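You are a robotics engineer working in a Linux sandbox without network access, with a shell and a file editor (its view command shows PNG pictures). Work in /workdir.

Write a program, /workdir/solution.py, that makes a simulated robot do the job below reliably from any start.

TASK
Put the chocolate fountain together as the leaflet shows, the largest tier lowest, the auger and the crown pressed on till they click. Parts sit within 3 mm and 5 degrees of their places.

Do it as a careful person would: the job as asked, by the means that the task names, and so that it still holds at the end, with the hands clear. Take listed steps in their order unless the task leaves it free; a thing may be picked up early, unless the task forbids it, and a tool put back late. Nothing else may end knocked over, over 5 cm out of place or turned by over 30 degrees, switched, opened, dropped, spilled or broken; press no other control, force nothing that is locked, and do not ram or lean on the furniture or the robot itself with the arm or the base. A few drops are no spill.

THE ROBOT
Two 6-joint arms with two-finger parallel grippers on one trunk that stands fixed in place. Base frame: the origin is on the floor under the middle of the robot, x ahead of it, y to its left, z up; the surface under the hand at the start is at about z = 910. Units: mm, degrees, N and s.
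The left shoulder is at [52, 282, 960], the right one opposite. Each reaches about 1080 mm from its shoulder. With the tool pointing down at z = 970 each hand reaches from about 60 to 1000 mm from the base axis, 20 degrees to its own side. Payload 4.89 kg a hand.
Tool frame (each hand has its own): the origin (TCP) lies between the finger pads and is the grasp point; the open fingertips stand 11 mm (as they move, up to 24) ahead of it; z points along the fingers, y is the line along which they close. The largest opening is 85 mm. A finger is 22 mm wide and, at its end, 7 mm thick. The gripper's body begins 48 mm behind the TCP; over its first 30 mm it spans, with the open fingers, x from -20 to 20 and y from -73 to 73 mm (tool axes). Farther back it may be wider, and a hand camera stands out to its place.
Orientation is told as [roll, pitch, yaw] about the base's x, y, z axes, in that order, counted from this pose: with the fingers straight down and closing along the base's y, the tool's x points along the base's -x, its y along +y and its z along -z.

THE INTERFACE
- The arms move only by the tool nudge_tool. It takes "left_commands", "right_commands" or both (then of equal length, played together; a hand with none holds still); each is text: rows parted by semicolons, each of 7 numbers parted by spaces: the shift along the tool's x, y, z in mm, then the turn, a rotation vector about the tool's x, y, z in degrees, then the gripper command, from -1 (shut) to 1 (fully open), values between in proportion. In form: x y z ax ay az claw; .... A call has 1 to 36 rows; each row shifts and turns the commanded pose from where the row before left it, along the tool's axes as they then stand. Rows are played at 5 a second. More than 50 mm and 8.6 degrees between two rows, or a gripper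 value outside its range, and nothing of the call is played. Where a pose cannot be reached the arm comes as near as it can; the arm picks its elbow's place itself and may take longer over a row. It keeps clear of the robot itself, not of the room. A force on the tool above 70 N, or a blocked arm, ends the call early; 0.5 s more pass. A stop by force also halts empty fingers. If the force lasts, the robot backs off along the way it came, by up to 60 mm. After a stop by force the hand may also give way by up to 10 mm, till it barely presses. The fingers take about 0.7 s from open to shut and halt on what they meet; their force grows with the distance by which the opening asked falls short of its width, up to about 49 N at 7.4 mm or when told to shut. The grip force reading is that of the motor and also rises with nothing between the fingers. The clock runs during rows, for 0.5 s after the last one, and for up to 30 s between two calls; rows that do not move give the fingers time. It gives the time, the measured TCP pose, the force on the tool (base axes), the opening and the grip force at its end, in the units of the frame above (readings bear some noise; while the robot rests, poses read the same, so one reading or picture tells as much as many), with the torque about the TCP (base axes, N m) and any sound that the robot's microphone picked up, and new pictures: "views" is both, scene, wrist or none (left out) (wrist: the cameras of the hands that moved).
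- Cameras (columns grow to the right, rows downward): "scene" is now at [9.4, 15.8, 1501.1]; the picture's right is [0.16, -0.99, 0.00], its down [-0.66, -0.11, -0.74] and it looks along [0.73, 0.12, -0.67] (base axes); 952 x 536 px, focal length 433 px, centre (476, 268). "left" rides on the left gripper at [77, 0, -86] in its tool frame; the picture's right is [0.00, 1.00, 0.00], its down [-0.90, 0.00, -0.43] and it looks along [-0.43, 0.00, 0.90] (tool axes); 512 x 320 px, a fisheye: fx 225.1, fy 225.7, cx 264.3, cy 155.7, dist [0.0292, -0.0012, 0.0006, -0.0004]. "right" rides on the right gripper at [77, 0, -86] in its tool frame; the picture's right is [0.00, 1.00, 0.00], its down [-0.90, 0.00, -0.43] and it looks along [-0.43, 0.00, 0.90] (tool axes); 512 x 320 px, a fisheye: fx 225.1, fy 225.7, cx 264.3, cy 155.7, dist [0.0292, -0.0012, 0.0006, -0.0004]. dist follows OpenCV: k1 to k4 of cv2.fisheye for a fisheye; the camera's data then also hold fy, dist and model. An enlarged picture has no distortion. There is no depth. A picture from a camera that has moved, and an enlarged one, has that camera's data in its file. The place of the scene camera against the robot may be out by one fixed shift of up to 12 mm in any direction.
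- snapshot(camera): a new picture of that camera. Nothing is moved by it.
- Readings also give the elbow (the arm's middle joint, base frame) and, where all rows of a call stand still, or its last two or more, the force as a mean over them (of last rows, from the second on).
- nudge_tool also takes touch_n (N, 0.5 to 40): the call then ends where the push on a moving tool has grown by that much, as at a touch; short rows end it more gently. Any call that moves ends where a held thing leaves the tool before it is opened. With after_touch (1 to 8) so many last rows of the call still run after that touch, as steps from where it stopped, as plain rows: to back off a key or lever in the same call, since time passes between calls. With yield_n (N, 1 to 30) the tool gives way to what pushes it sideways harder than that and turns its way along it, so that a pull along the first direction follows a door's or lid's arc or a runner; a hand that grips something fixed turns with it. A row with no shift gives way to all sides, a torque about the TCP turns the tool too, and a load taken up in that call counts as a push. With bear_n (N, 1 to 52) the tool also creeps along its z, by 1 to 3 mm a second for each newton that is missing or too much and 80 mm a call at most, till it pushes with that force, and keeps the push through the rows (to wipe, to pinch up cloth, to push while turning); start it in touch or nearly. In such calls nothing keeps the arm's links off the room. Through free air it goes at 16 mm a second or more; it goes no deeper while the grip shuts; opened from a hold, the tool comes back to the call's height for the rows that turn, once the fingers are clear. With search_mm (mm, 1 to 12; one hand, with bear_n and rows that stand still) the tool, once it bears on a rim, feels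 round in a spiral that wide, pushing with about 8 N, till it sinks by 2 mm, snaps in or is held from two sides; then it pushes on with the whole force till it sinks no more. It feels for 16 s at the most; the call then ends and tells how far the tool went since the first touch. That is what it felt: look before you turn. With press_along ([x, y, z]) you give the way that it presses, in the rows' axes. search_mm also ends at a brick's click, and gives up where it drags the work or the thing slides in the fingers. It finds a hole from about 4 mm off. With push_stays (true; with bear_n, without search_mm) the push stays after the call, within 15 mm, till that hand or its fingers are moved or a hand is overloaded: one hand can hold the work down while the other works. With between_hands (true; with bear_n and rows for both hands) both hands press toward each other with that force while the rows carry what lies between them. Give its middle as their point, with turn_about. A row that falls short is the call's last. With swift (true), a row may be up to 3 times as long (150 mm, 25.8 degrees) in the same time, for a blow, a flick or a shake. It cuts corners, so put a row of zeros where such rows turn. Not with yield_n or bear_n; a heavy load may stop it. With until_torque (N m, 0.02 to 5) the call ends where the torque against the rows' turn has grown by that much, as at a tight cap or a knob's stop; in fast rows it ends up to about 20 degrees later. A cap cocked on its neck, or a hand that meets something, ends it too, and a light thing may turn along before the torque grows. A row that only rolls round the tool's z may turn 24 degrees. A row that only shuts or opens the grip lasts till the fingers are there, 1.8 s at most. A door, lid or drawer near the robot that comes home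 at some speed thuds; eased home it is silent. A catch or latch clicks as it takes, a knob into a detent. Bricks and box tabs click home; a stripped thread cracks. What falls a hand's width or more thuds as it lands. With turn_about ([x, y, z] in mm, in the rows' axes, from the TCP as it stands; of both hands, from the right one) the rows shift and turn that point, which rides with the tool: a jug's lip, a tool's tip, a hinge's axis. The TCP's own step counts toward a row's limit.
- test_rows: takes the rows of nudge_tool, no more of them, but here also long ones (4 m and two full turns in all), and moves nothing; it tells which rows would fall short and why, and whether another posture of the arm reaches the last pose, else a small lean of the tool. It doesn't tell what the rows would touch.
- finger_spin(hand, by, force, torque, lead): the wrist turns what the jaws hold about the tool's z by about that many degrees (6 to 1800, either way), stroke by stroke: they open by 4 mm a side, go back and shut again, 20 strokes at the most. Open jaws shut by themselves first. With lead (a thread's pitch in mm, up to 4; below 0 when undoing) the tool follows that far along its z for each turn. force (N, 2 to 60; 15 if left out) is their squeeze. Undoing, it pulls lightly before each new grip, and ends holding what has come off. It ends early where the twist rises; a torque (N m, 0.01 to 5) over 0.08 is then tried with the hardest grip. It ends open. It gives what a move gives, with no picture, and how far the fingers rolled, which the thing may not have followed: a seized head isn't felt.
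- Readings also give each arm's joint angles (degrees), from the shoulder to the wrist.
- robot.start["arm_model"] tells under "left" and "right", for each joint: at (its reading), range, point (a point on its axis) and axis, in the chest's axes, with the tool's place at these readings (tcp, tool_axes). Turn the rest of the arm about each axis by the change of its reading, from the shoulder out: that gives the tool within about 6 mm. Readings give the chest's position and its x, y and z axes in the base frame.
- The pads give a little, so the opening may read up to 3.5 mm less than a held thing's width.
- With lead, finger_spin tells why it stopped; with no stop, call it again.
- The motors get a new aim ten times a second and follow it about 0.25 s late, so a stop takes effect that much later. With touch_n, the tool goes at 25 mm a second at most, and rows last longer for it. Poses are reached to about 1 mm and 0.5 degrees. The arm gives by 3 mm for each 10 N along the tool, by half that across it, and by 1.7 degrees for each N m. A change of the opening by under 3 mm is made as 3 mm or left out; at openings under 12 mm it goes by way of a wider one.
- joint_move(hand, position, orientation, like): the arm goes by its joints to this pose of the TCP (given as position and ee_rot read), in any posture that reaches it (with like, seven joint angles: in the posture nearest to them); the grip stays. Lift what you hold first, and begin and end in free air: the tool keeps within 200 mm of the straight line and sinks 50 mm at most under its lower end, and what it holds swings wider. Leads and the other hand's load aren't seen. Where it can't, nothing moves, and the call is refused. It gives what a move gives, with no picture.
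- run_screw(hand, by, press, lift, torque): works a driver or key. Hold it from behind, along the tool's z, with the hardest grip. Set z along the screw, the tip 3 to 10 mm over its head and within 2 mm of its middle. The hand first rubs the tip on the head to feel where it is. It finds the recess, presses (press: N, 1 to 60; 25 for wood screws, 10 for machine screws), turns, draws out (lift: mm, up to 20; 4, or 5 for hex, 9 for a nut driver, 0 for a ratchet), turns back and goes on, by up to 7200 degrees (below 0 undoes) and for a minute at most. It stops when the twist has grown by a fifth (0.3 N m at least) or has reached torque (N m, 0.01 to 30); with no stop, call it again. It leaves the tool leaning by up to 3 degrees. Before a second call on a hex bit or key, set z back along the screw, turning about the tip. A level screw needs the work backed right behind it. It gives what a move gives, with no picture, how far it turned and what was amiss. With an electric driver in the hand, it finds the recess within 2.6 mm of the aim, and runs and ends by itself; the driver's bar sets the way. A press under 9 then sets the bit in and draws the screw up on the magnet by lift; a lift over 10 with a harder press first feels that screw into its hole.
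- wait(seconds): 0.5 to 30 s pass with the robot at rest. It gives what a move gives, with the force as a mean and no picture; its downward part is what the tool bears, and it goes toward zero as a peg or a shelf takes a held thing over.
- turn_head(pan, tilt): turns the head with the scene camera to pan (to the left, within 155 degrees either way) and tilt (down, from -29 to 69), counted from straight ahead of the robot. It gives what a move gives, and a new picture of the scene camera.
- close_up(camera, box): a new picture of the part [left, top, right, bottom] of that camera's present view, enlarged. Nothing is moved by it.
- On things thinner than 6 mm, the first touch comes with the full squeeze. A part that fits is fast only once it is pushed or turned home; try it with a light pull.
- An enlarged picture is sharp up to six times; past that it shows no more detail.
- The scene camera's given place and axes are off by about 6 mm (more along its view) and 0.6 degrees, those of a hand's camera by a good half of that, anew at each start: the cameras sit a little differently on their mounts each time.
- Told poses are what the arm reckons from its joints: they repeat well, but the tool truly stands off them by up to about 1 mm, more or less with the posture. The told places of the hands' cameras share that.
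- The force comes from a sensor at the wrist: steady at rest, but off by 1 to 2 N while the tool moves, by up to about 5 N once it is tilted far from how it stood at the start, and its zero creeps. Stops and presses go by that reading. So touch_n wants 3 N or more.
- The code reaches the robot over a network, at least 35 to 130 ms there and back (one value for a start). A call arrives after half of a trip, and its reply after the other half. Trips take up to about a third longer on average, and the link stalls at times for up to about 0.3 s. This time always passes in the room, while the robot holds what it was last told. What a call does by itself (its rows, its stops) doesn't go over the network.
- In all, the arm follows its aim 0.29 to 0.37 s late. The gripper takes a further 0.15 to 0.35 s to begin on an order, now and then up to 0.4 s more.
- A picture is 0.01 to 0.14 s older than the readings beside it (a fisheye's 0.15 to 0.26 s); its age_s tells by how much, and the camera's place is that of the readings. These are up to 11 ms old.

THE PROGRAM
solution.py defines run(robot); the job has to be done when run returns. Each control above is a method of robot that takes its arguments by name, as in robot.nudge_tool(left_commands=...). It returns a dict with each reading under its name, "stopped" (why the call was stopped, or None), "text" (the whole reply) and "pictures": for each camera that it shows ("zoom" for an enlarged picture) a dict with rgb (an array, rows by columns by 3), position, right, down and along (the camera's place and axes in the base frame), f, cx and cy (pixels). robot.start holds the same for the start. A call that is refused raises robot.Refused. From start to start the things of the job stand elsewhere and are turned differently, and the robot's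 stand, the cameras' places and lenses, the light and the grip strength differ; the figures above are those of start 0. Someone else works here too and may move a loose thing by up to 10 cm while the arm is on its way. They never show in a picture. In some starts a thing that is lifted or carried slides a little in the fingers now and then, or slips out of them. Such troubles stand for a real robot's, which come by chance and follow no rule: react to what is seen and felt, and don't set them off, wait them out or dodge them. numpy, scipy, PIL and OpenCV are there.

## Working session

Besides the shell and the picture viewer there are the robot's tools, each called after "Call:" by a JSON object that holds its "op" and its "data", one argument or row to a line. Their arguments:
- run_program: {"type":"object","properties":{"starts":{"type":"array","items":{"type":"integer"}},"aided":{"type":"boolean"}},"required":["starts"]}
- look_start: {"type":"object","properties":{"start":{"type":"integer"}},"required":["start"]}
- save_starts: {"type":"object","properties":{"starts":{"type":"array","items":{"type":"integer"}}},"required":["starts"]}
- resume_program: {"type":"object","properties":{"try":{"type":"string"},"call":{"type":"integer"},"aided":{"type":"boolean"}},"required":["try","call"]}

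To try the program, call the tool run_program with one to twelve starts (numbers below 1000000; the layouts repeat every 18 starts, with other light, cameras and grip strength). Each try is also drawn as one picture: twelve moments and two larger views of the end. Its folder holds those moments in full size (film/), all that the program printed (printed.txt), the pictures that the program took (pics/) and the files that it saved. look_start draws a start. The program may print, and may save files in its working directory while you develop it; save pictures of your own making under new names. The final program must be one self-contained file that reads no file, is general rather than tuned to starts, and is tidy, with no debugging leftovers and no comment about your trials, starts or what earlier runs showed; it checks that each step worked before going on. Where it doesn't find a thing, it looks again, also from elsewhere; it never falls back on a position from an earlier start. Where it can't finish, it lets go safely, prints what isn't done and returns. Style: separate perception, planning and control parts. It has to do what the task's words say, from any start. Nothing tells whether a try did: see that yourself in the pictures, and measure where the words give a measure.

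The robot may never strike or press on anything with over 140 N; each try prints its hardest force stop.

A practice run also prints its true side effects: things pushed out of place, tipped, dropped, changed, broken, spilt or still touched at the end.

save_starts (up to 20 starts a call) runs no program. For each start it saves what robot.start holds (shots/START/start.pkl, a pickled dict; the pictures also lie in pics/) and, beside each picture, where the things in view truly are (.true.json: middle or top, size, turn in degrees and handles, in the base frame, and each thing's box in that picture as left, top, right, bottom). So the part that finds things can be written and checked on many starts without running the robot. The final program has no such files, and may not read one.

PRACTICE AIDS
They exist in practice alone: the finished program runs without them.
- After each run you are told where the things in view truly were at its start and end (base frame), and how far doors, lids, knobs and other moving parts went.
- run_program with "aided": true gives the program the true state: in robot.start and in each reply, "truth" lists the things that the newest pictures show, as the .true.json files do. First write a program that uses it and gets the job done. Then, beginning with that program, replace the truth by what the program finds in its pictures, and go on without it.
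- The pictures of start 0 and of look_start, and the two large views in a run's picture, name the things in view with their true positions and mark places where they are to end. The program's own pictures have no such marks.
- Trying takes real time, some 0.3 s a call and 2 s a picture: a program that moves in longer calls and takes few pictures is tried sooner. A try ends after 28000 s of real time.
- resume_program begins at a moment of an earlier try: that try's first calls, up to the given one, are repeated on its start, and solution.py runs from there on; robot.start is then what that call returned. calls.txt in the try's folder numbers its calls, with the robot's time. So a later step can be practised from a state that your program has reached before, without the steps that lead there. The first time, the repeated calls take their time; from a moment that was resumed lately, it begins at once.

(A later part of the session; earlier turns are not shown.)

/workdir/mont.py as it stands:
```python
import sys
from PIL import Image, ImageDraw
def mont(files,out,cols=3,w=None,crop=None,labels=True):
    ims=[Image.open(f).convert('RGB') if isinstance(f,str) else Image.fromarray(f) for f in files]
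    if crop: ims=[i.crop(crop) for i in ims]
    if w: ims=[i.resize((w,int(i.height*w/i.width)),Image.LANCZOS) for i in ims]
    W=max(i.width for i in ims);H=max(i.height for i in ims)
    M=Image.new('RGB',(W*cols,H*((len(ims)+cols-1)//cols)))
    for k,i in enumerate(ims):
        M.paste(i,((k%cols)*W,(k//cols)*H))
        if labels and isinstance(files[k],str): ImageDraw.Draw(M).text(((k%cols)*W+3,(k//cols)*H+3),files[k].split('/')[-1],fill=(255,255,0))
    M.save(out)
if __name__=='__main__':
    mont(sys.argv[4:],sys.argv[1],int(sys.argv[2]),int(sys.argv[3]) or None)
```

Call:
{"op": "run_program", "data": {
  "starts": [2],
  "aided": true
}}

```text
start 2: the program ran to its end; ended at 6 s after 8 calls; force stops 0; side effects: none; picture: runs/004_start2/film.png
truly, at the start (base frame, mm): fountain motor base middle [644.0, -227.0, 960.0], turned -93.0 degrees; fountain bowl middle [688.0, -36.0, 941.0], turned -90.0 degrees; fountain tower middle [757.0, 130.0, 1009.0], turned -90.0 degrees; large tier middle [647.0, 137.0, 934.0], turned -90.0 degrees; medium tier middle [638.0, 277.0, 934.0], turned -90.0 degrees; small tier middle [585.0, 440.0, 931.0], turned 145.0 degrees; auger guide middle [759.0, 270.0, 928.0], turned -169.0 degrees; auger middle [757.0, 220.0, 1006.0], turned -90.0 degrees; fountain crown middle [719.0, 413.0, 938.0], turned 61.0 degrees; fountain parts board middle [687.0, 159.0, 922.0], turned -90.0 degrees
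truly, at the end (base frame, mm): fountain motor base middle [644.0, -227.0, 960.0], turned -93.0 degrees; fountain bowl middle [688.0, -36.0, 941.0], turned -90.0 degrees; fountain tower middle [757.0, 130.0, 1009.0], turned -90.0 degrees; large tier middle [647.0, 137.0, 934.0], turned -90.0 degrees; medium tier middle [638.0, 277.0, 934.0], turned -90.0 degrees; small tier middle [585.0, 440.0, 931.0], turned 145.0 degrees; auger guide middle [759.0, 270.0, 928.0], turned -169.0 degrees; auger middle [757.0, 220.0, 1006.0], turned -90.0 degrees; fountain crown middle [719.0, 413.0, 938.0], turned 61.0 degrees; spinner crank middle [425.0, -959.0, 1082.0], turned to -0.0 degrees (shut 0.0, open 360.0); leaflet middle [684.0, -554.0, 1043.0], turned -92.0 degrees; dish cloth middle [212.0, -910.0, 913.0], its own corners [[288.0, -987.0, 911.0], [289.0, -980.0, 913.0], [285.0, -981.0, 914.0], [281.0, -984.0, 916.0]], 27% lying open; fountain parts board middle [687.0, 159.0, 922.0], turned -90.0 degrees; spinner lid middle [425.0, -999.0, 1044.0], turned to -0.0 degrees (shut 0.0, open 100.0)
truly, parts that move: spinner crank turns from 0 (shut) to 360 (open) degrees: -0 at the start, -0 to -0 on the way, -0 at the end; spinner lid turns from 0 (shut) to 100 (open) degrees: -0 at the start, -0 to -0 on the way, -0 at the end
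clock: 6.0
left_position: [417.9, 224.2, 1263.3]
left_ee_rot: [0.0, 0.0, 0.0]
left_force: [0.0, 0.5, 0.0]
left_moment: [-0.08, 0.01, 0.0]
left_width: 85.1
left_grasp_force: 0.1
left_joint angles: [9.5, -11.5, 0.0, 82.3, 70.8, 90.0, 9.6]
left_elbow: [-24.9, 426.9, 1376.0]
right_position: [327.8, -587.0, 1189.1]
right_ee_rot: [-0.1, 31.7, -0.2]
right_force: [0.3, -0.3, 1.2]
right_moment: [0.02, -0.03, -0.01]
right_width: 85.1
right_grasp_force: 0.0
right_joint angles: [-41.1, -9.6, 0.0, 91.1, 56.5, 110.3, -36.4]
right_elbow: [11.1, -367.9, 1379.1]
right joints allow a turn about the tool's z of: [210.0, -130.0]
chest position: [0.2, 0.0, 960.1]
chest axes: [[1.0, 0.0001, 0.0], [-0.0001, 1.0, 0.0], [0.0, 0.0, 1.0]]
head pan, tilt: [2.4, 28.5]
2.47 times; it has an f, cx and cy of its own {'position': array([ 307.8, -586.2, 1303.6]), 'right': array([ 0.0015,  1.    , -0.0013]), 'down': array([ 0.994 , -0.0016, -0.1089]), 'along': array([-0.109 , -0.0012, -0.994 ]), 'f': 554.9, 'cx': 522.4, 'cy': 401.4, 'age_s': 0.236, 'rgb': (512, 512, 3)}
2.88 times; it has an f, cx and cy of its own {'position': array([ 307.8, -586.3, 1303.6]), 'right': array([ 0.0016,  1.    , -0.0011]), 'down': array([ 0.994 , -0.0017, -0.1094]), 'along': array([-1.094e-01, -9.000e-04, -9.940e-01]), 'f': 648.8, 'cx': 201.3, 'cy': 404.2, 'age_s': 0.243, 'rgb': (512, 512, 3)}
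2.51 times; it has an f, cx and cy of its own {'position': array([ 307.8, -586.3, 1303.7]), 'right': array([ 1.7e-03,  1.0e+00, -9.0e-04]), 'down': array([ 0.9939, -0.0019, -0.1097]), 'along': array([-1.097e-01, -8.000e-04, -9.939e-01]), 'f': 564.5, 'cx': 522.6, 'cy': 145.6, 'age_s': 0.237, 'rgb': (512, 512, 3)}
2.92 times; it has an f, cx and cy of its own {'position': array([ 307.7, -586.2, 1303.8]), 'right': array([ 0.0018,  1.    , -0.001 ]), 'down': array([ 0.9939, -0.002 , -0.1097]), 'along': array([-1.097e-01, -8.000e-04, -9.939e-01]), 'f': 657.7, 'cx': 201.5, 'cy': 143.8, 'age_s': 0.243, 'rgb': (512, 512, 3)}
1.43 times; it has an f, cx and cy of its own {'position': array([ 307.7, -586.2, 1303.8]), 'right': array([ 0.0019,  1.    , -0.001 ]), 'down': array([ 0.9939, -0.002 , -0.1098]), 'along': array([-1.098e-01, -8.000e-04, -9.939e-01]), 'f': 322.9, 'cx': 254.1, 'cy': 201.7, 'age_s': 0.227, 'rgb': (512, 512, 3)}
```

```bash
cd /workdir; cat > solution.py <<'EOF'
import numpy as np, pickle, cv2
def proj(p, X):
    d=np.array(X,float)-p['position']
    x,y,z=d@p['right'],d@p['down'],d@p['along']
    r=np.hypot(x,y); th=np.arctan2(r,z); k=p['dist']
    td=th*(1+k[0]*th**2+k[1]*th**4+k[2]*th**6+k[3]*th**8)
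    return p['cx']+p['f']*td*x/r, p['cy']+p['fy']*td*y/r
def run(robot):
    r=robot.nudge_tool(right_commands=';'.join(['0 -46.5 0 0 0 0 1']*10), views='none')
    r=robot.nudge_tool(right_commands=';'.join(['0 0 0 0 -8 0 1']*4), views='wrist')
    r=robot.nudge_tool(right_commands=';'.join(['0 0 10 0 0 0 1']*4+['0 0 0 0 0 0 1']*3), views='wrist')
    print(r['text'])
    p=r['pictures']['right']
    for dy in (110,-110):
      for dx,dz in ((25,70),(-25,-70)):
        u,v=proj(p,[684+dx,-554+dy,1043+dz])
        z=robot.close_up(camera='right',box=[int(u-80),max(0,int(v-60)),int(u+80),int(v+60)])
EOF
```

```text
(no output)
```

Call:
{"op": "run_program", "data": {
  "starts": [2],
  "aided": true
}}

```text
start 2: the program ran to its end; ended at 7 s after 7 calls; force stops 0; side effects: none; picture: runs/005_start2/film.png
truly, at the start (base frame, mm): fountain motor base middle [644.0, -227.0, 960.0], turned -93.0 degrees; fountain bowl middle [688.0, -36.0, 941.0], turned -90.0 degrees; fountain tower middle [757.0, 130.0, 1009.0], turned -90.0 degrees; large tier middle [647.0, 137.0, 934.0], turned -90.0 degrees; medium tier middle [638.0, 277.0, 934.0], turned -90.0 degrees; small tier middle [585.0, 440.0, 931.0], turned 145.0 degrees; auger guide middle [759.0, 270.0, 928.0], turned -169.0 degrees; auger middle [757.0, 220.0, 1006.0], turned -90.0 degrees; fountain crown middle [719.0, 413.0, 938.0], turned 61.0 degrees; fountain parts board middle [687.0, 159.0, 922.0], turned -90.0 degrees
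truly, at the end (base frame, mm): fountain motor base middle [644.0, -227.0, 960.0], turned -93.0 degrees; fountain bowl middle [688.0, -36.0, 941.0], turned -90.0 degrees; fountain tower middle [757.0, 130.0, 1009.0], turned -90.0 degrees; large tier middle [647.0, 137.0, 934.0], turned -90.0 degrees; medium tier middle [638.0, 277.0, 934.0], turned -90.0 degrees; small tier middle [585.0, 440.0, 931.0], turned 145.0 degrees; auger guide middle [759.0, 270.0, 928.0], turned -169.0 degrees; auger middle [757.0, 220.0, 1006.0], turned -90.0 degrees; fountain crown middle [719.0, 413.0, 938.0], turned 61.0 degrees; leaflet middle [684.0, -554.0, 1043.0], turned -92.0 degrees; fountain parts board middle [687.0, 159.0, 922.0], turned -90.0 degrees; milk jug middle [737.0, -870.0, 970.0], turned -180.0 degrees
clock: 6.4
left_position: [417.9, 224.1, 1263.3]
left_ee_rot: [0.0, 0.0, 0.0]
left_force: [-0.4, -0.2, 0.3]
left_mean force: [-0.2, -0.29, 0.26]
left_moment: [0.01, -0.04, 0.02]
left_width: 85.1
left_grasp_force: 0.0
left_joint angles: [9.5, -11.5, 0.0, 82.3, 70.8, 90.0, 9.5]
left_elbow: [-24.9, 426.9, 1376.0]
right_position: [487.0, -551.8, 1147.8]
right_ee_rot: [-0.1, -32.2, 0.0]
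right_force: [-0.6, 0.7, -0.5]
right_mean force: [-0.39, 0.78, -0.59]
right_moment: [-0.07, -0.09, -0.04]
right_width: 85.1
right_grasp_force: 0.2
right_joint angles: [-48.1, -26.0, 0.0, 120.1, 117.0, 66.7, -43.3]
right_elbow: [-59.1, -277.1, 1342.2]
right joints allow a turn about the tool's z of: [210.0, -130.0]
chest position: [0.1, 0.0, 960.1]
chest axes: [[1.0, 0.0, 0.0], [0.0, 1.0, 0.0], [0.0, 0.0, 1.0]]
head pan, tilt: [2.4, 28.5]
```

```bash
cd /workdir; ls runs/005_start2/pics; python3 -c "
from mont import *
import numpy as np
from PIL import Image
mont([np.array(Image.open(f'runs/005_start2/pics/{i:03d}_zoom.png').convert('RGB'))[::-1,::-1].copy() for i in (4,6,5,7)],'pics/a.png',2,w=700)"
```

```text
000_left.json
000_left.png
000_right.json
000_right.png
000_scene.json
000_scene.png
002_right.json
002_right.png
003_right.json
003_right.png
005_zoom.json
005_zoom.png
006_zoom.json
006_zoom.png
007_zoom.json
007_zoom.png
008_zoom.json
008_zoom.pngTraceback (most recent call last):
  File "<string>", line 5, in <module>
    mont([np.array(Image.open(f'runs/005_start2/pics/{i:03d}_zoom.png').convert('RGB'))[::-1,::-1].copy() for i in (4,6,5,7)],'pics/a.png',2,w=700)
                   ~~~~~~~~~~^^^^^^^^^^^^^^^^^^^^^^^^^^^^^^^^^^^^^^^^^^
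    fp = builtins.open(filename, "rb")
FileNotFoundError: [Errno 2] No such file or directory: 'runs/005_start2/pics/004_zoom.png'
```

View /workdir/pics/a.png

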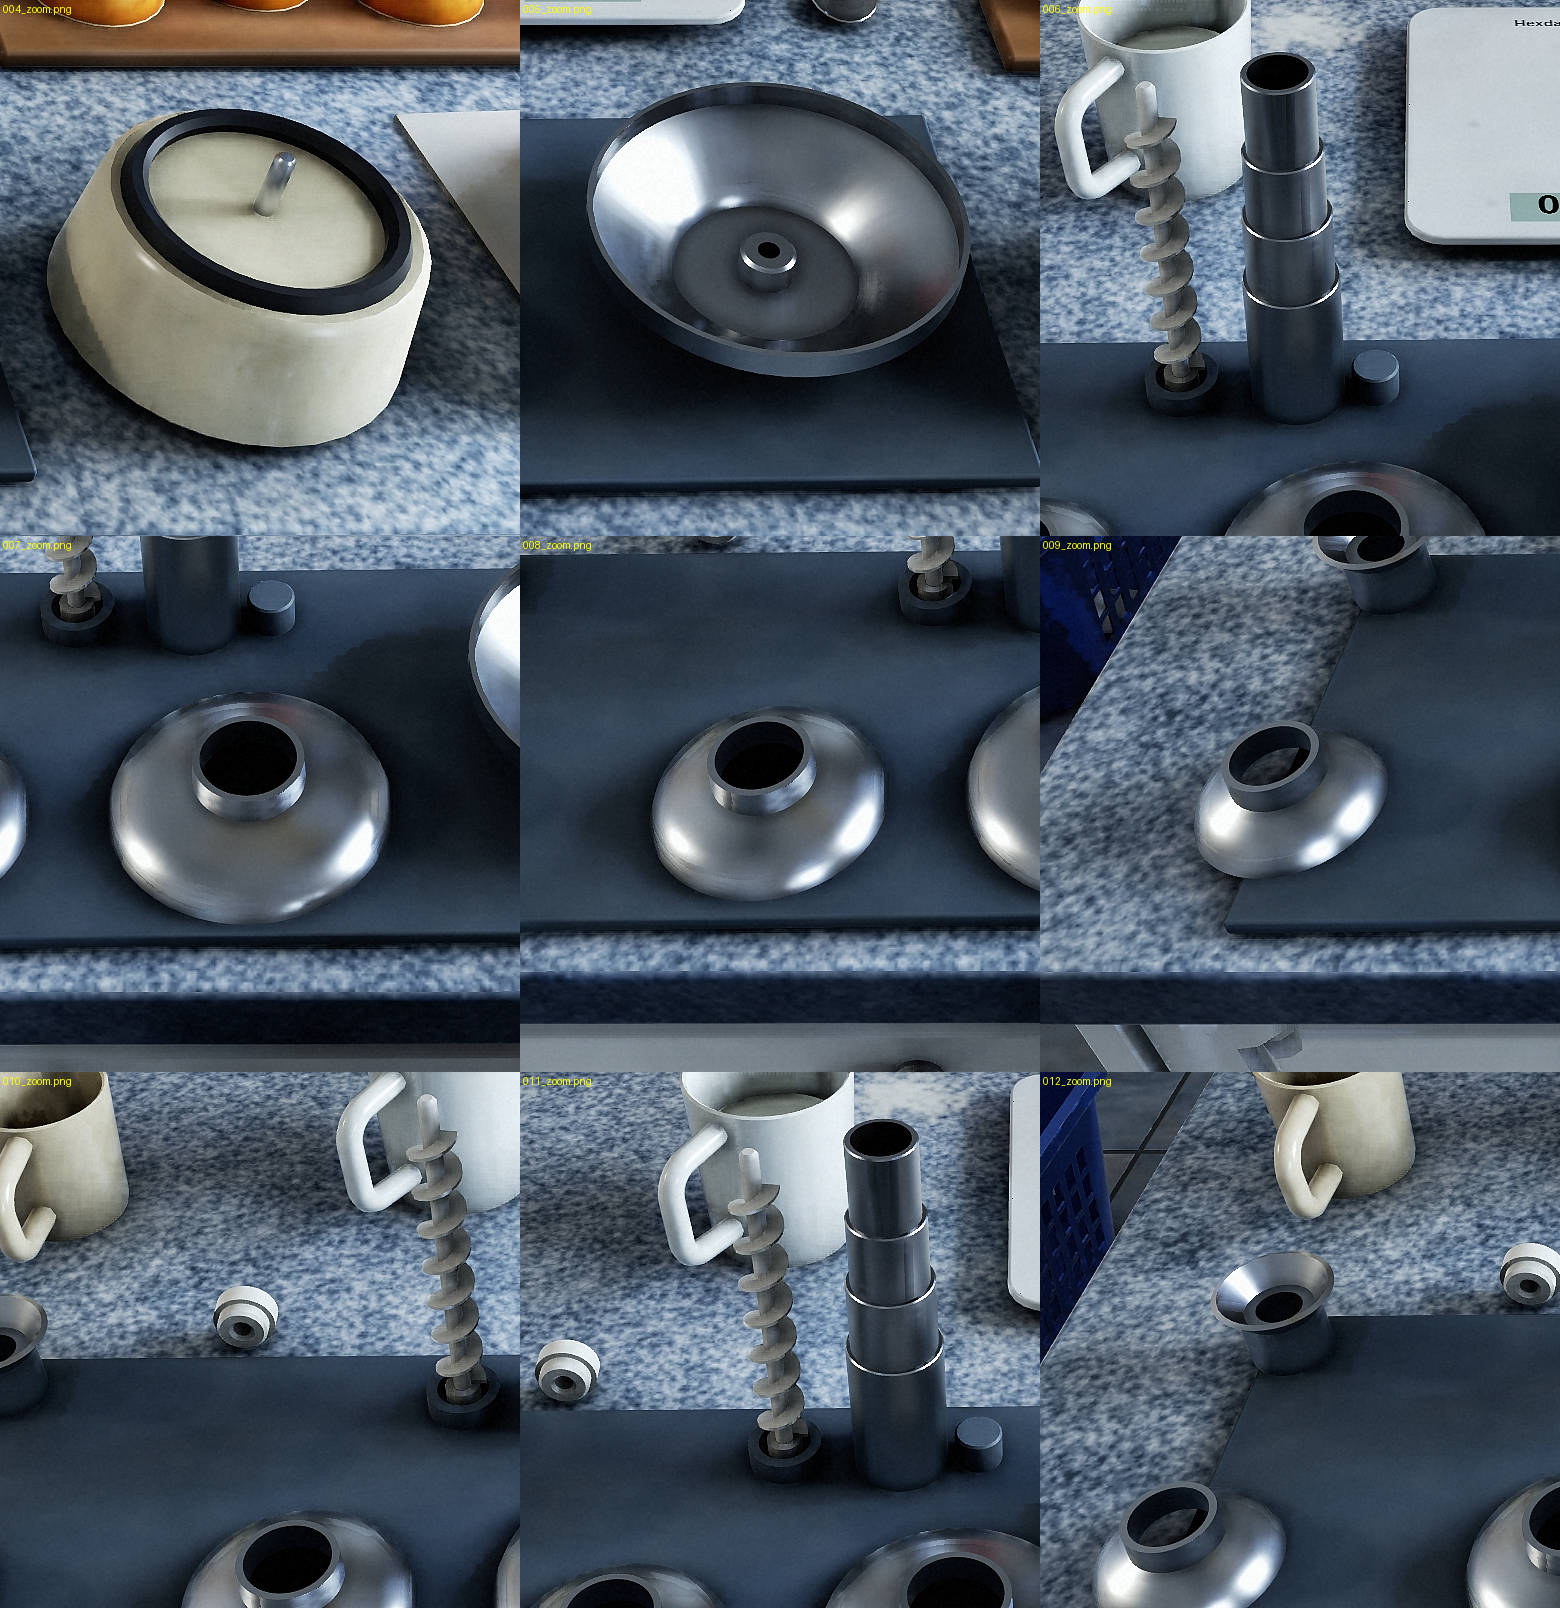

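```bash
cd /workdir; python3 -c "
from mont import *
import numpy as np
from PIL import Image
mont([np.array(Image.open(f'runs/005_start2/pics/{i:03d}_zoom.png').convert('RGB'))[::-1,::-1].copy() for i in (5,7,6,8)],'pics/leaf.png',2,w=640)"
```

```text
(no output)
```

View /workdir/pics/leaf.png

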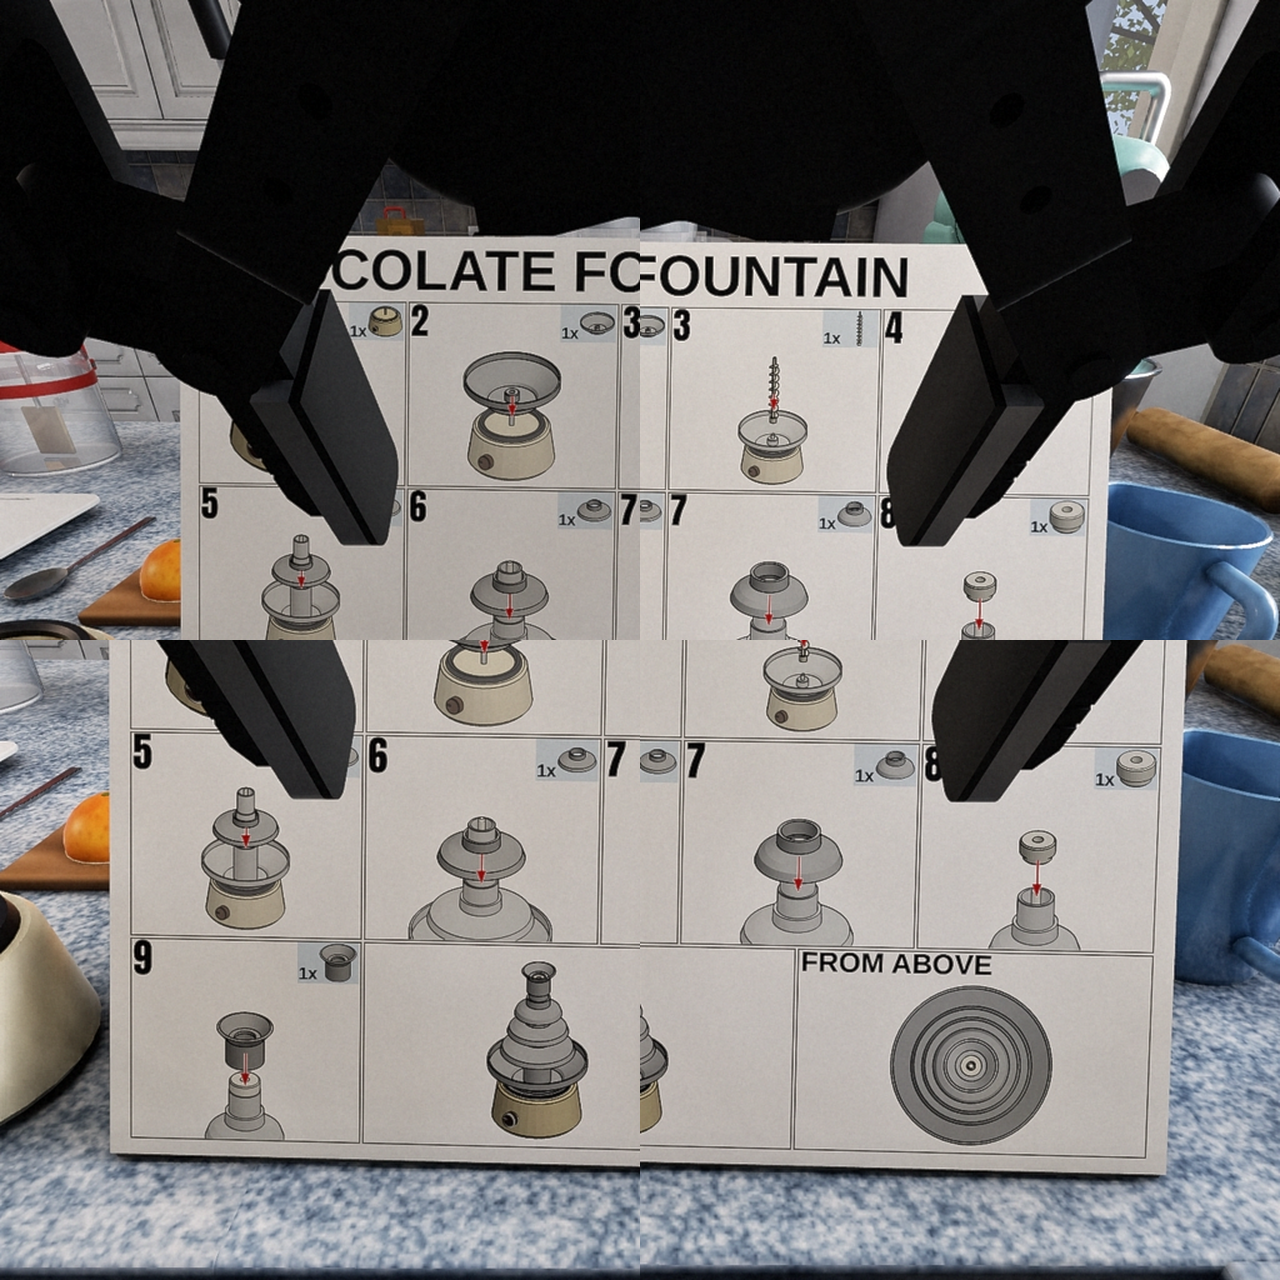

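```bash
mkdir -p /workdir/dev && cd /workdir && cat > dev/explib.py <<'EOF'
import numpy as np, cv2
from scipy.spatial.transform import Rotation as Rot
DOWN=np.diag([-1.,1,-1])
def rv(v): return Rot.from_rotvec(np.asarray(v,float),degrees=True).as_matrix()
def ori(yaw=0,tilt=0,roll=0): return rv([0,0,yaw])@rv([0,-tilt,0])@DOWN@rv([0,0,roll])
class H:
    def __init__(s,robot,side):
        s.r=robot;s.side=side;s.claw=1.;s.upd(robot.start)
    def upd(s,r):
        s.last=r
        s.p=np.array(r[s.side+'_position']);s.R=Rot.from_euler('xyz',r[s.side+'_ee_rot'],degrees=True).as_matrix()@DOWN
        s.f=np.array(r.get(s.side+'_mean force',r[s.side+'_force']));s.w=r[s.side+'_width']
    def rows(s,rows,**k):
        k.setdefault('views','none')
        r=s.r.nudge_tool(**{s.side+'_commands':';'.join(' '.join('%.4f'%v for v in row) for row in rows)},**k)
        s.upd(r)
        if r['stopped']: print('STOPPED',r['stopped'])
        return r
    def go(s,p,R=None,step=40,still=2,**k):
        R=s.R if R is None else R
        p=np.array(p,float)
        w=Rot.from_matrix(s.R.T@R).as_rotvec(degrees=True)
        n=int(max(1,np.ceil(np.linalg.norm(p-s.p)/step),np.ceil(np.linalg.norm(w)/8)))
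        rows=[];Rc=s.R
        for i in range(n):
            rows.append([*(Rc.T@(p-s.p)/n),*(w/n),s.claw]);Rc=Rc@rv(w/n)
        rows+=[[0]*6+[s.claw]]*still
        while rows:
            r=s.rows(rows[:36],**k);rows=rows[36:]
        return r
    def grip(s,w):
        s.claw=max(-1,min(1,w/42.5-1));return s.rows([[0]*6+[s.claw]]*3)
    def show(s,t=''):
        print(t,'t',s.last['clock'],'p',s.p,'rot',s.last[s.side+'_ee_rot'],'f',s.f,'w',s.w,'gf',s.last[s.side+'_grasp_force'],'q',s.last[s.side+'_joint angles'])
def proj(p,X):
    d=np.array(X,float)-p['position']
    x,y,z=d@p['right'],d@p['down'],d@p['along']
    if 'dist' not in p: return p['cx']+p['f']*x/z,p['cy']+p['f']*y/z
    r=np.hypot(x,y); th=np.arctan2(r,z); k=p['dist']
    td=th*(1+k[0]*th**2+k[1]*th**4+k[2]*th**6+k[3]*th**8)
    return p['cx']+p['f']*td*x/r, p['cy']+p['fy']*td*y/r
def zoom(robot,cam,p,X,rad):
    u,v=proj(p,X);h=p['f']*rad/np.linalg.norm(np.array(X)-p['position'])
    Hh,W=p['rgb'].shape[:2]
    return robot.close_up(camera=cam,box=[max(0,int(u-h)),max(0,int(v-h)),min(W,int(u+h)),min(Hh,int(v+h))])['pictures']['zoom']
EOF
cat dev/explib.py > solution.py; cat >> solution.py <<'EOF'
def run(robot):
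    T={t['name']:np.array(t['centre']) for t in robot.start['truth']}
    R=H(robot,'right');L=H(robot,'left')
    R.show('start')
    for i in range(3): R.rows([[0,0,0,0,0,0,1]]);R.show('zero')
    for i in range(4): R.rows([[0.3,0,0,0,0,0,1]]);R.show('0.3')
    R.go([500,-60,1150],ori());R.show('go')
    R.rows([[0,0,0,0,0,0,1]]*3);R.show('zero')
    print(robot.test_rows(right_commands='0 900 0 0 0 0 1;0 0 0 0 0 180 1')['text'])
    # touch the board at a free place with several openings
    spot=np.array([560,20,0.])
    R.go([560,10,1000],ori(yaw=90));R.show()
    for w in (0,20,40,60,85):
        R.grip(w)
        R.go([560,10,950],ori(yaw=90));R.show('w%d'%w)
        r=R.go([560,10,920],ori(yaw=90),step=2,still=0,touch_n=4);R.show('  touch')
        R.rows([[0,0,0,0,0,0,R.claw]]*3);R.show('  zero')
        if w==0:
            print(r['text'])
            for i in range(2):
                R.rows([[0,0,2,0,0,0,R.claw]]+[[0,0,0,0,0,0,R.claw]]*3);R.show('  +2')
            R.rows([[0,0,0,0,0,0,R.claw]]*3);R.show('  zero')
            r=R.rows([[0,0,0,0,0,0,R.claw]]*10,bear_n=20);R.show('  bear');print(r['text'][:300])
            R.rows([[0,0,0,0,0,0,R.claw]]*3);R.show('  zero')
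        R.go([560,10,960],ori(yaw=90));R.show('  up')
    R.go([500,-60,1150],ori(yaw=90))
    p=robot.snapshot(camera='scene')['pictures']['scene']
    zoom(robot,'scene',p,R.p+[0,0,70],120)
    R.grip(48)
    R.go([500,-60,1150],ori(yaw=0,tilt=45))
    zoom(robot,'scene',p,R.p+[-50,0,50],120)
    R.go([500,-60,1250],ori(yaw=0,tilt=0))
    L.go([500,260,1240],ori(yaw=-90,tilt=0))
    L.go([500,160,1240],ori(yaw=-90,tilt=65));L.show()
    p=robot.snapshot(camera='left')['pictures']['left']
    zoom(robot,'left',p,R.p+[-20,0,70],130)
    R.go([500,-60,1250],ori(yaw=90,tilt=0))
    zoom(robot,'left',p,R.p+[0,0,70],130)
EOF
python3 -c "
import json
for t in json.load(open('shots/14/pics/000_scene.true.json'))['things']: print(t['name'],t['centre'],t.get('size'))"
```

```text
fountain motor base [533.0, -282.0, 960.0] [144.0, 152.0, 100.0]
fountain bowl [567.0, -68.0, 941.0] [160.0, 160.0, 44.0]
fountain tower [593.0, 100.0, 1009.0] [44.0, 44.0, 180.0]
large tier [483.0, 107.0, 934.0] [120.0, 120.0, 30.0]
medium tier [448.0, 251.0, 934.0] [98.0, 98.0, 30.0]
small tier [445.0, 389.0, 934.0] [76.0, 76.0, 30.0]
auger guide [594.0, 244.0, 928.0] [30.0, 30.0, 18.0]
auger [592.0, 190.0, 1006.0] [22.0, 22.0, 174.0]
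fountain crown [602.0, 333.0, 938.0] [54.0, 54.0, 38.0]
kitchen scale tare button [714.0, -85.0, 929.0] None
fountain parts board [523.0, 129.0, 922.0] [580.0, 210.0, 25.0]
orange half [720.0, -304.0, 940.0] [72.0, 72.0, 37.0]
dessert spoon [789.0, -172.0, 914.0] [183.0, 37.0, 8.0]
```

```bash
cd /workdir; sed -i 's/\[560,10,\([0-9]*\)\],ori(yaw=90)/[448,-70,\1],ori(yaw=0)/g' solution.py; grep -n "448" solution.py | head
```

```text
57:    R.go([448,-70,1000],ori(yaw=0));R.show()
60:        R.go([448,-70,950],ori(yaw=0));R.show('w%d'%w)
61:        r=R.go([448,-70,920],ori(yaw=0),step=2,still=0,touch_n=4);R.show('  touch')
70:        R.go([448,-70,960],ori(yaw=0));R.show('  up')
```

Call:
{"op": "run_program", "data": {
  "starts": [14],
  "aided": true
}}

```text
start 14: the program ran to its end; ended at 83 s after 54 calls; force stops 0; side effects: none; picture: runs/006_start14/film.png
truly, at the start (base frame, mm): fountain motor base middle [533.0, -282.0, 960.0], turned 88.0 degrees; fountain bowl middle [567.0, -68.0, 941.0], turned -100.0 degrees; fountain tower middle [593.0, 100.0, 1009.0], turned -90.0 degrees; large tier middle [483.0, 107.0, 934.0], turned -90.0 degrees; medium tier middle [448.0, 251.0, 934.0], turned 111.0 degrees; small tier middle [445.0, 389.0, 934.0], turned 148.0 degrees; auger guide middle [594.0, 244.0, 928.0], turned -108.0 degrees; auger middle [592.0, 190.0, 1006.0], turned -90.0 degrees; fountain crown middle [602.0, 333.0, 938.0], turned -132.0 degrees; kitchen scale tare button middle [714.0, -85.0, 929.0], slid to -0.0 (shut 0.0, open 2.0); fountain parts board middle [523.0, 129.0, 922.0], turned -90.0 degrees; orange half middle [720.0, -304.0, 940.0], turned 90.0 degrees; dessert spoon middle [789.0, -172.0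, 914.0], turned 178.0 degrees
truly, at the end (base frame, mm): fountain motor base middle [533.0, -282.0, 960.0], turned 88.0 degrees; fountain bowl middle [567.0, -68.0, 941.0], turned -100.0 degrees; fountain tower middle [593.0, 100.0, 1009.0], turned -90.0 degrees; large tier middle [483.0, 107.0, 934.0], turned -90.0 degrees; medium tier middle [448.0, 251.0, 934.0], turned 111.0 degrees; small tier middle [445.0, 389.0, 934.0], turned 148.0 degrees; auger guide middle [594.0, 244.0, 928.0], turned -108.0 degrees; auger middle [592.0, 190.0, 1006.0], turned -90.0 degrees; fountain crown middle [602.0, 333.0, 938.0], turned -132.0 degrees; fountain parts board middle [523.0, 129.0, 922.0], turned -90.0 degrees; kitchen scale tare button middle [714.0, -85.0, 929.0], slid to -0.0 (shut 0.0, open 2.0); cream jug middle [760.0, 192.0, 960.0], turned 150.0 degrees; bean cup middle [727.0, 390.0, 948.0], turned -180.0 degrees; kitchen scale middle [800.0, -30.0, 919.0], turned -90.0 degrees
truly, parts that move: kitchen scale tare button slides from 0 (shut) to 2 (open) mm: -0 at the start, -0 to -0 on the way, -0 at the end; baking top drawer slides from 0 (shut) to 355 (open) mm: 0 at the start, 0 to 0 on the way, 0 at the end; mixing left drawer slides from 0 (shut) to 355 (open) mm: 0 at the start, 0 to 0 on the way, 0 at the end
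42.9] rot [0.0, 0.1, 0.4] f [0.16 0.42 0.54] w 20.0 gf 0.0 q [27.2, 8.8, 0.0, 111.0, 119.7, 90.0, 26.7]
  up t 36.4 p [448.2 -70.  960. ] rot [0.0, 0.1, -0.1] f [-0.11 -0.04 -0.71] w 20.0 gf 0.1 q [27.2, 7.7, 0.0, 109.5, 117.1, 90.0, 27.3]
w40 t 39.5 p [448.3 -69.7 949.4] rot [0.0, 0.1, -0.1] f [0.48 0.75 0.16] w 40.0 gf 0.1 q [27.2, 8.4, 0.0, 110.4, 118.7, 90.0, 27.3]
STOPPED stopped in row 7 (right hand): the force on the tool changed by as much as was asked; the commanded pose now lies on the row's line, as far along as the tool got
  touch t 41.4 p [448.  -69.9 941.4] rot [0.0, 0.1, -0.1] f [0.7 0.1 1.6] w 40.0 gf 0.1 q [27.2, 9.0, 0.0, 111.1, 120.0, 90.0, 27.3]
  zero t 42.7 p [448.  -69.9 941.4] rot [0.0, 0.1, -0.1] f [0.56 0.16 1.26] w 40.0 gf 0.1 q [27.2, 9.0, 0.0, 111.1, 120.0, 90.0, 27.3]
  up t 44.0 p [448.2 -69.9 959.9] rot [0.0, 0.1, -0.1] f [ 0.24  0.29 -0.32] w 40.0 gf 0.0 q [27.2, 7.7, 0.0, 109.5, 117.1, 90.0, 27.3]
w60 t 47.1 p [448.2 -69.7 950.5] rot [0.0, 0.1, -0.1] f [0.62 0.94 0.26] w 59.9 gf 0.0 q [27.2, 8.4, 0.0, 110.3, 118.6, 90.0, 27.3]
STOPPED stopped in row 9 (right hand): the force on the tool changed by as much as was asked; the commanded pose now lies on the row's line, as far along as the tool got
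  touch t 49.5 p [448.  -69.7 937.6] rot [0.0, 0.1, -0.1] f [0.1 0.5 0.7] w 59.9 gf 0.1 q [27.2, 9.2, 0.0, 111.4, 120.5, 90.0, 27.3]
  zero t 50.8 p [448.  -69.6 937.6] rot [0.0, 0.1, -0.1] f [0.05 0.57 0.39] w 59.9 gf 0.1 q [27.2, 9.2, 0.0, 111.4, 120.5, 90.0, 27.3]
  up t 52.1 p [448.  -70.7 959.9] rot [0.0, -0.4, 0.4] f [ 0.33  0.67 -0.52] w 59.9 gf 0.1 q [27.2, 7.5, 0.0, 109.9, 117.7, 90.2, 26.8]
w85 t 55.1 p [448.  -69.4 949.9] rot [0.0, 0.1, -0.1] f [0.36 0.69 0.2 ] w 84.8 gf 0.0 q [27.2, 8.4, 0.0, 110.3, 118.6, 90.0, 27.3]
STOPPED stopped in row 13 (right hand): the force on the tool changed by as much as was asked; the commanded pose now lies on the row's line, as far along as the tool got
  touch t 58.4 p [448.3 -69.2 929.7] rot [0.0, 0.1, -0.1] f [0.2 0.5 1.3] w 85.3 gf 0.2 q [27.3, 9.9, 0.0, 111.9, 121.8, 90.0, 27.3]
  zero t 59.8 p [448.3 -69.2 929.7] rot [0.0, 0.1, -0.1] f [0.63 0.55 0.98] w 85.3 gf 0.6 q [27.3, 9.9, 0.0, 111.9, 121.8, 90.0, 27.3]
  up t 61.1 p [447.1 -70.2 960. ] rot [-0.1, 0.1, -0.1] f [ 0.39  0.6  -0.03] w 84.8 gf 0.1 q [27.2, 7.6, 0.0, 109.6, 117.1, 90.0, 27.3]
 t 79.6 p [ 500.   160.8 1239.4] rot [0.1, -65.0, -90.3] f [-0.16 -0.3  -0.74] w 85.3 gf 0.1 q [-12.4, -8.2, 0.0, 97.7, 64.3, 27.8, -118.0]
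```

```bash
cd /workdir; head -62 runs/006_start14/printed.txt | cut -c1-210 | grep -v "^left\|^chest\|^head"; ls runs/006_start14/pics | grep zoom.png; python3 mont.py pics/a.png 2 0 runs/006_start14/pics/*zoom.png
```

```text
start t 0.0 p [ 455.  -134.7 1197.6] rot [0.0, 0.0, -0.1] f [0. 0. 0.] w 85.3 gf 0.0 q [19.9, -2.7, 0.0, 84.6, 82.0, 90.0, 19.9]
zero t 1.5 p [ 455.  -134.7 1197.6] rot [0.0, 0.0, -0.1] f [-0.12  0.03 -0.1 ] w 85.3 gf 0.1 q [19.9, -2.7, 0.0, 84.6, 82.0, 90.0, 19.9]
zero t 2.5 p [ 455.  -134.7 1197.6] rot [0.0, -0.1, -0.1] f [-0.11  0.03 -0.11] w 85.3 gf 0.0 q [19.9, -2.7, 0.0, 84.6, 82.0, 90.0, 19.9]
zero t 3.4 p [ 455.  -134.7 1197.6] rot [0.0, -0.1, -0.1] f [-0.16  0.02 -0.13] w 85.3 gf 0.1 q [19.9, -2.7, 0.0, 84.6, 82.0, 90.0, 19.9]
0.3 t 4.3 p [ 455.  -134.7 1197.6] rot [0.0, -0.1, -0.1] f [-0.1  0.1 -0.3] w 85.3 gf 0.0 q [19.9, -2.7, 0.0, 84.6, 82.0, 90.0, 19.9]
0.3 t 5.3 p [ 455.  -134.7 1197.6] rot [0.0, -0.1, -0.1] f [-0.1  0.1 -0.1] w 85.3 gf 0.0 q [19.9, -2.7, 0.0, 84.6, 82.0, 90.0, 19.9]
0.3 t 6.2 p [ 453.8 -134.7 1197.8] rot [0.0, -0.1, -0.1] f [-0.2  0.3 -0.2] w 85.3 gf 0.2 q [19.9, -2.8, 0.0, 84.7, 82.0, 90.0, 20.0]
0.3 t 7.1 p [ 453.8 -134.7 1197.7] rot [0.0, 0.0, -0.1] f [ 0.   0.1 -0.1] w 85.3 gf 0.1 q [19.9, -2.8, 0.0, 84.7, 82.0, 90.0, 20.0]
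go t 8.8 p [ 499.7  -59.8 1149.9] rot [0.0, 0.0, 0.0] f [0.34 0.94 0.26] w 85.3 gf 0.2 q [25.7, 8.2, 0.0, 80.2, 88.4, 90.0, 25.7]
zero t 10.2 p [ 499.7  -59.9 1149.9] rot [0.0, 0.0, -0.1] f [-0.07  0.48  0.44] w 85.3 gf 0.1 q [25.7, 8.2, 0.0, 80.2, 88.4, 90.0, 25.7]
right hand would fall short: row 1, 2 (row 1: the arm would meet the other arm; short by 631.0 mm and 0.0 degrees; no clear posture reaches the last pose from here)
 t 12.2 p [448.8 -70.3 999.8] rot [0.0, -0.1, -0.1] f [ 0.4   0.83 -0.47] w 85.3 gf 0.0 q [27.1, 5.3, 0.0, 105.8, 111.2, 90.0, 27.2]
w0 t 15.9 p [447.4 -70.3 950. ] rot [0.0, 0.0, 0.4] f [ 0.67  0.98 -0.01] w 0.0 gf 36.1 q [27.2, 8.2, 0.0, 110.5, 118.7, 90.0, 26.8]
STOPPED stopped in row 7 (right hand): the force on the tool changed by as much as was asked; the commanded pose now lies on the row's line, as far along as the tool got
  touch t 17.8 p [448.2 -70.1 942.8] rot [0.0, 0.0, -0.1] f [0.9 0.7 1.1] w 0.0 gf 35.0 q [27.2, 8.9, 0.0, 111.0, 119.8, 90.0, 27.3]
  zero t 19.2 p [448.2 -70.1 942.8] rot [0.0, 0.1, -0.1] f [0.82 0.65 0.37] w 0.0 gf 36.1 q [27.2, 8.9, 0.0, 111.0, 119.8, 90.0, 27.2]
clock: 17.8
right_position: [448.2, -70.1, 942.8]
right_ee_rot: [0.0, 0.0, -0.1]
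right_force: [0.9, 0.7, 1.1]
right_moment: [-0.1, 0.12, 0.01]
right_width: 0.0
right_grasp_force: 35.0
right_joint angles: [27.2, 8.9, 0.0, 111.0, 119.8, 90.0, 27.3]
right_elbow: [115.0, -384.1, 1379.9]
right joints allow a turn about the tool's z of: [140.0, -200.0]
stopped in row 7 (right hand): the force on the tool changed by as much as was asked; the commanded pose now lies on the row's line, as far along as the tool got
  +2 t 20.7 p [448.2 -70.1 942.8] rot [0.0, 0.0, -0.1] f [-0.06 -0.03  4.95] w 0.0 gf 34.7 q [27.2, 8.9, 0.0, 111.0, 119.8, 90.0, 27.2]
  +2 t 22.2 p [448.2 -70.1 942.7] rot [0.0, 0.0, -0.1] f [-1.01 -0.7   9.82] w 0.0 gf 35.0 q [27.2, 8.9, 0.0, 111.0, 119.9, 90.0, 27.2]
  zero t 23.6 p [448.2 -70.1 942.7] rot [0.0, 0.0, -0.1] f [-1.04 -0.72  9.81] w 0.0 gf 34.9 q [27.2, 8.9, 0.0, 111.0, 119.9, 90.0, 27.2]
  bear t 26.3 p [448.2 -70.1 942.7] rot [0.0, 0.0, -0.1] f [-2.69 -1.95 18.99] w 0.0 gf 35.2 q [27.2, 8.9, 0.0, 111.0, 119.9, 90.0, 27.2]
clock: 26.3
  zero t 27.6 p [448.2 -70.1 942.7] rot [0.0, 0.0, -0.1] f [-2.81 -2.01 19.39] w 0.0 gf 35.1 q [27.2, 8.9, 0.0, 111.0, 119.9, 90.0, 27.2]
  up t 28.9 p [447.2 -70.  951.8] rot [0.0, 0.1, -0.1] f [ 0.15  0.53 -0.03] w 0.0 gf 36.0 q [27.2, 8.1, 0.0, 110.3, 118.4, 90.0, 27.3]
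w20 t 32.0 p [448.1 -70.2 949.4] rot [0.0, 0.1, 0.4] f [ 0.2   0.62 -0.39] w 20.0 gf 0.0 q [27.2, 8.4, 0.0, 110.4, 118.7, 90.0, 26.7]
STOPPED stopped in row 6 (right hand): the force on the tool changed by as much as was asked; the commanded pose now lies on the row's line, as far along as the tool got
  touch t 33.7 p [448.  -70.  942.9] rot [0.0, 0.1, 0.4] f [-0.1  0.2  1. ] w 20.0 gf 0.0 q [27.2, 8.9, 0.0, 111.0, 119.7, 90.0, 26.7]
  zero t 35.1 p [448.  -70.  942.9] rot [0.0, 0.1, 0.4] f [0.16 0.42 0.54] w 20.0 gf 0.0 q [27.2, 8.8, 0.0, 111.0, 119.7, 90.0, 26.7]
  up t 36.4 p [448.2 -70.  960. ] rot [0.0, 0.1, -0.1] f [-0.11 -0.04 -0.71] w 20.0 gf 0.1 q [27.2, 7.7, 0.0, 109.5, 117.1, 90.0, 27.3]
w40 t 39.5 p [448.3 -69.7 949.4] rot [0.0, 0.1, -0.1] f [0.48 0.75 0.16] w 40.0 gf 0.1 q [27.2, 8.4, 0.0, 110.4, 118.7, 90.0, 27.3]
STOPPED stopped in row 7 (right hand): the force on the tool changed by as much as was asked; the commanded pose now lies on the row's line, as far along as the tool got
  touch t 41.4 p [448.  -69.9 941.4] rot [0.0, 0.1, -0.1] f [0.7 0.1 1.6] w 40.0 gf 0.1 q [27.2, 9.0, 0.0, 111.1, 120.0, 90.0, 27.3]
055_zoom.png
059_zoom.png
065_zoom.png
068_zoom.png
```

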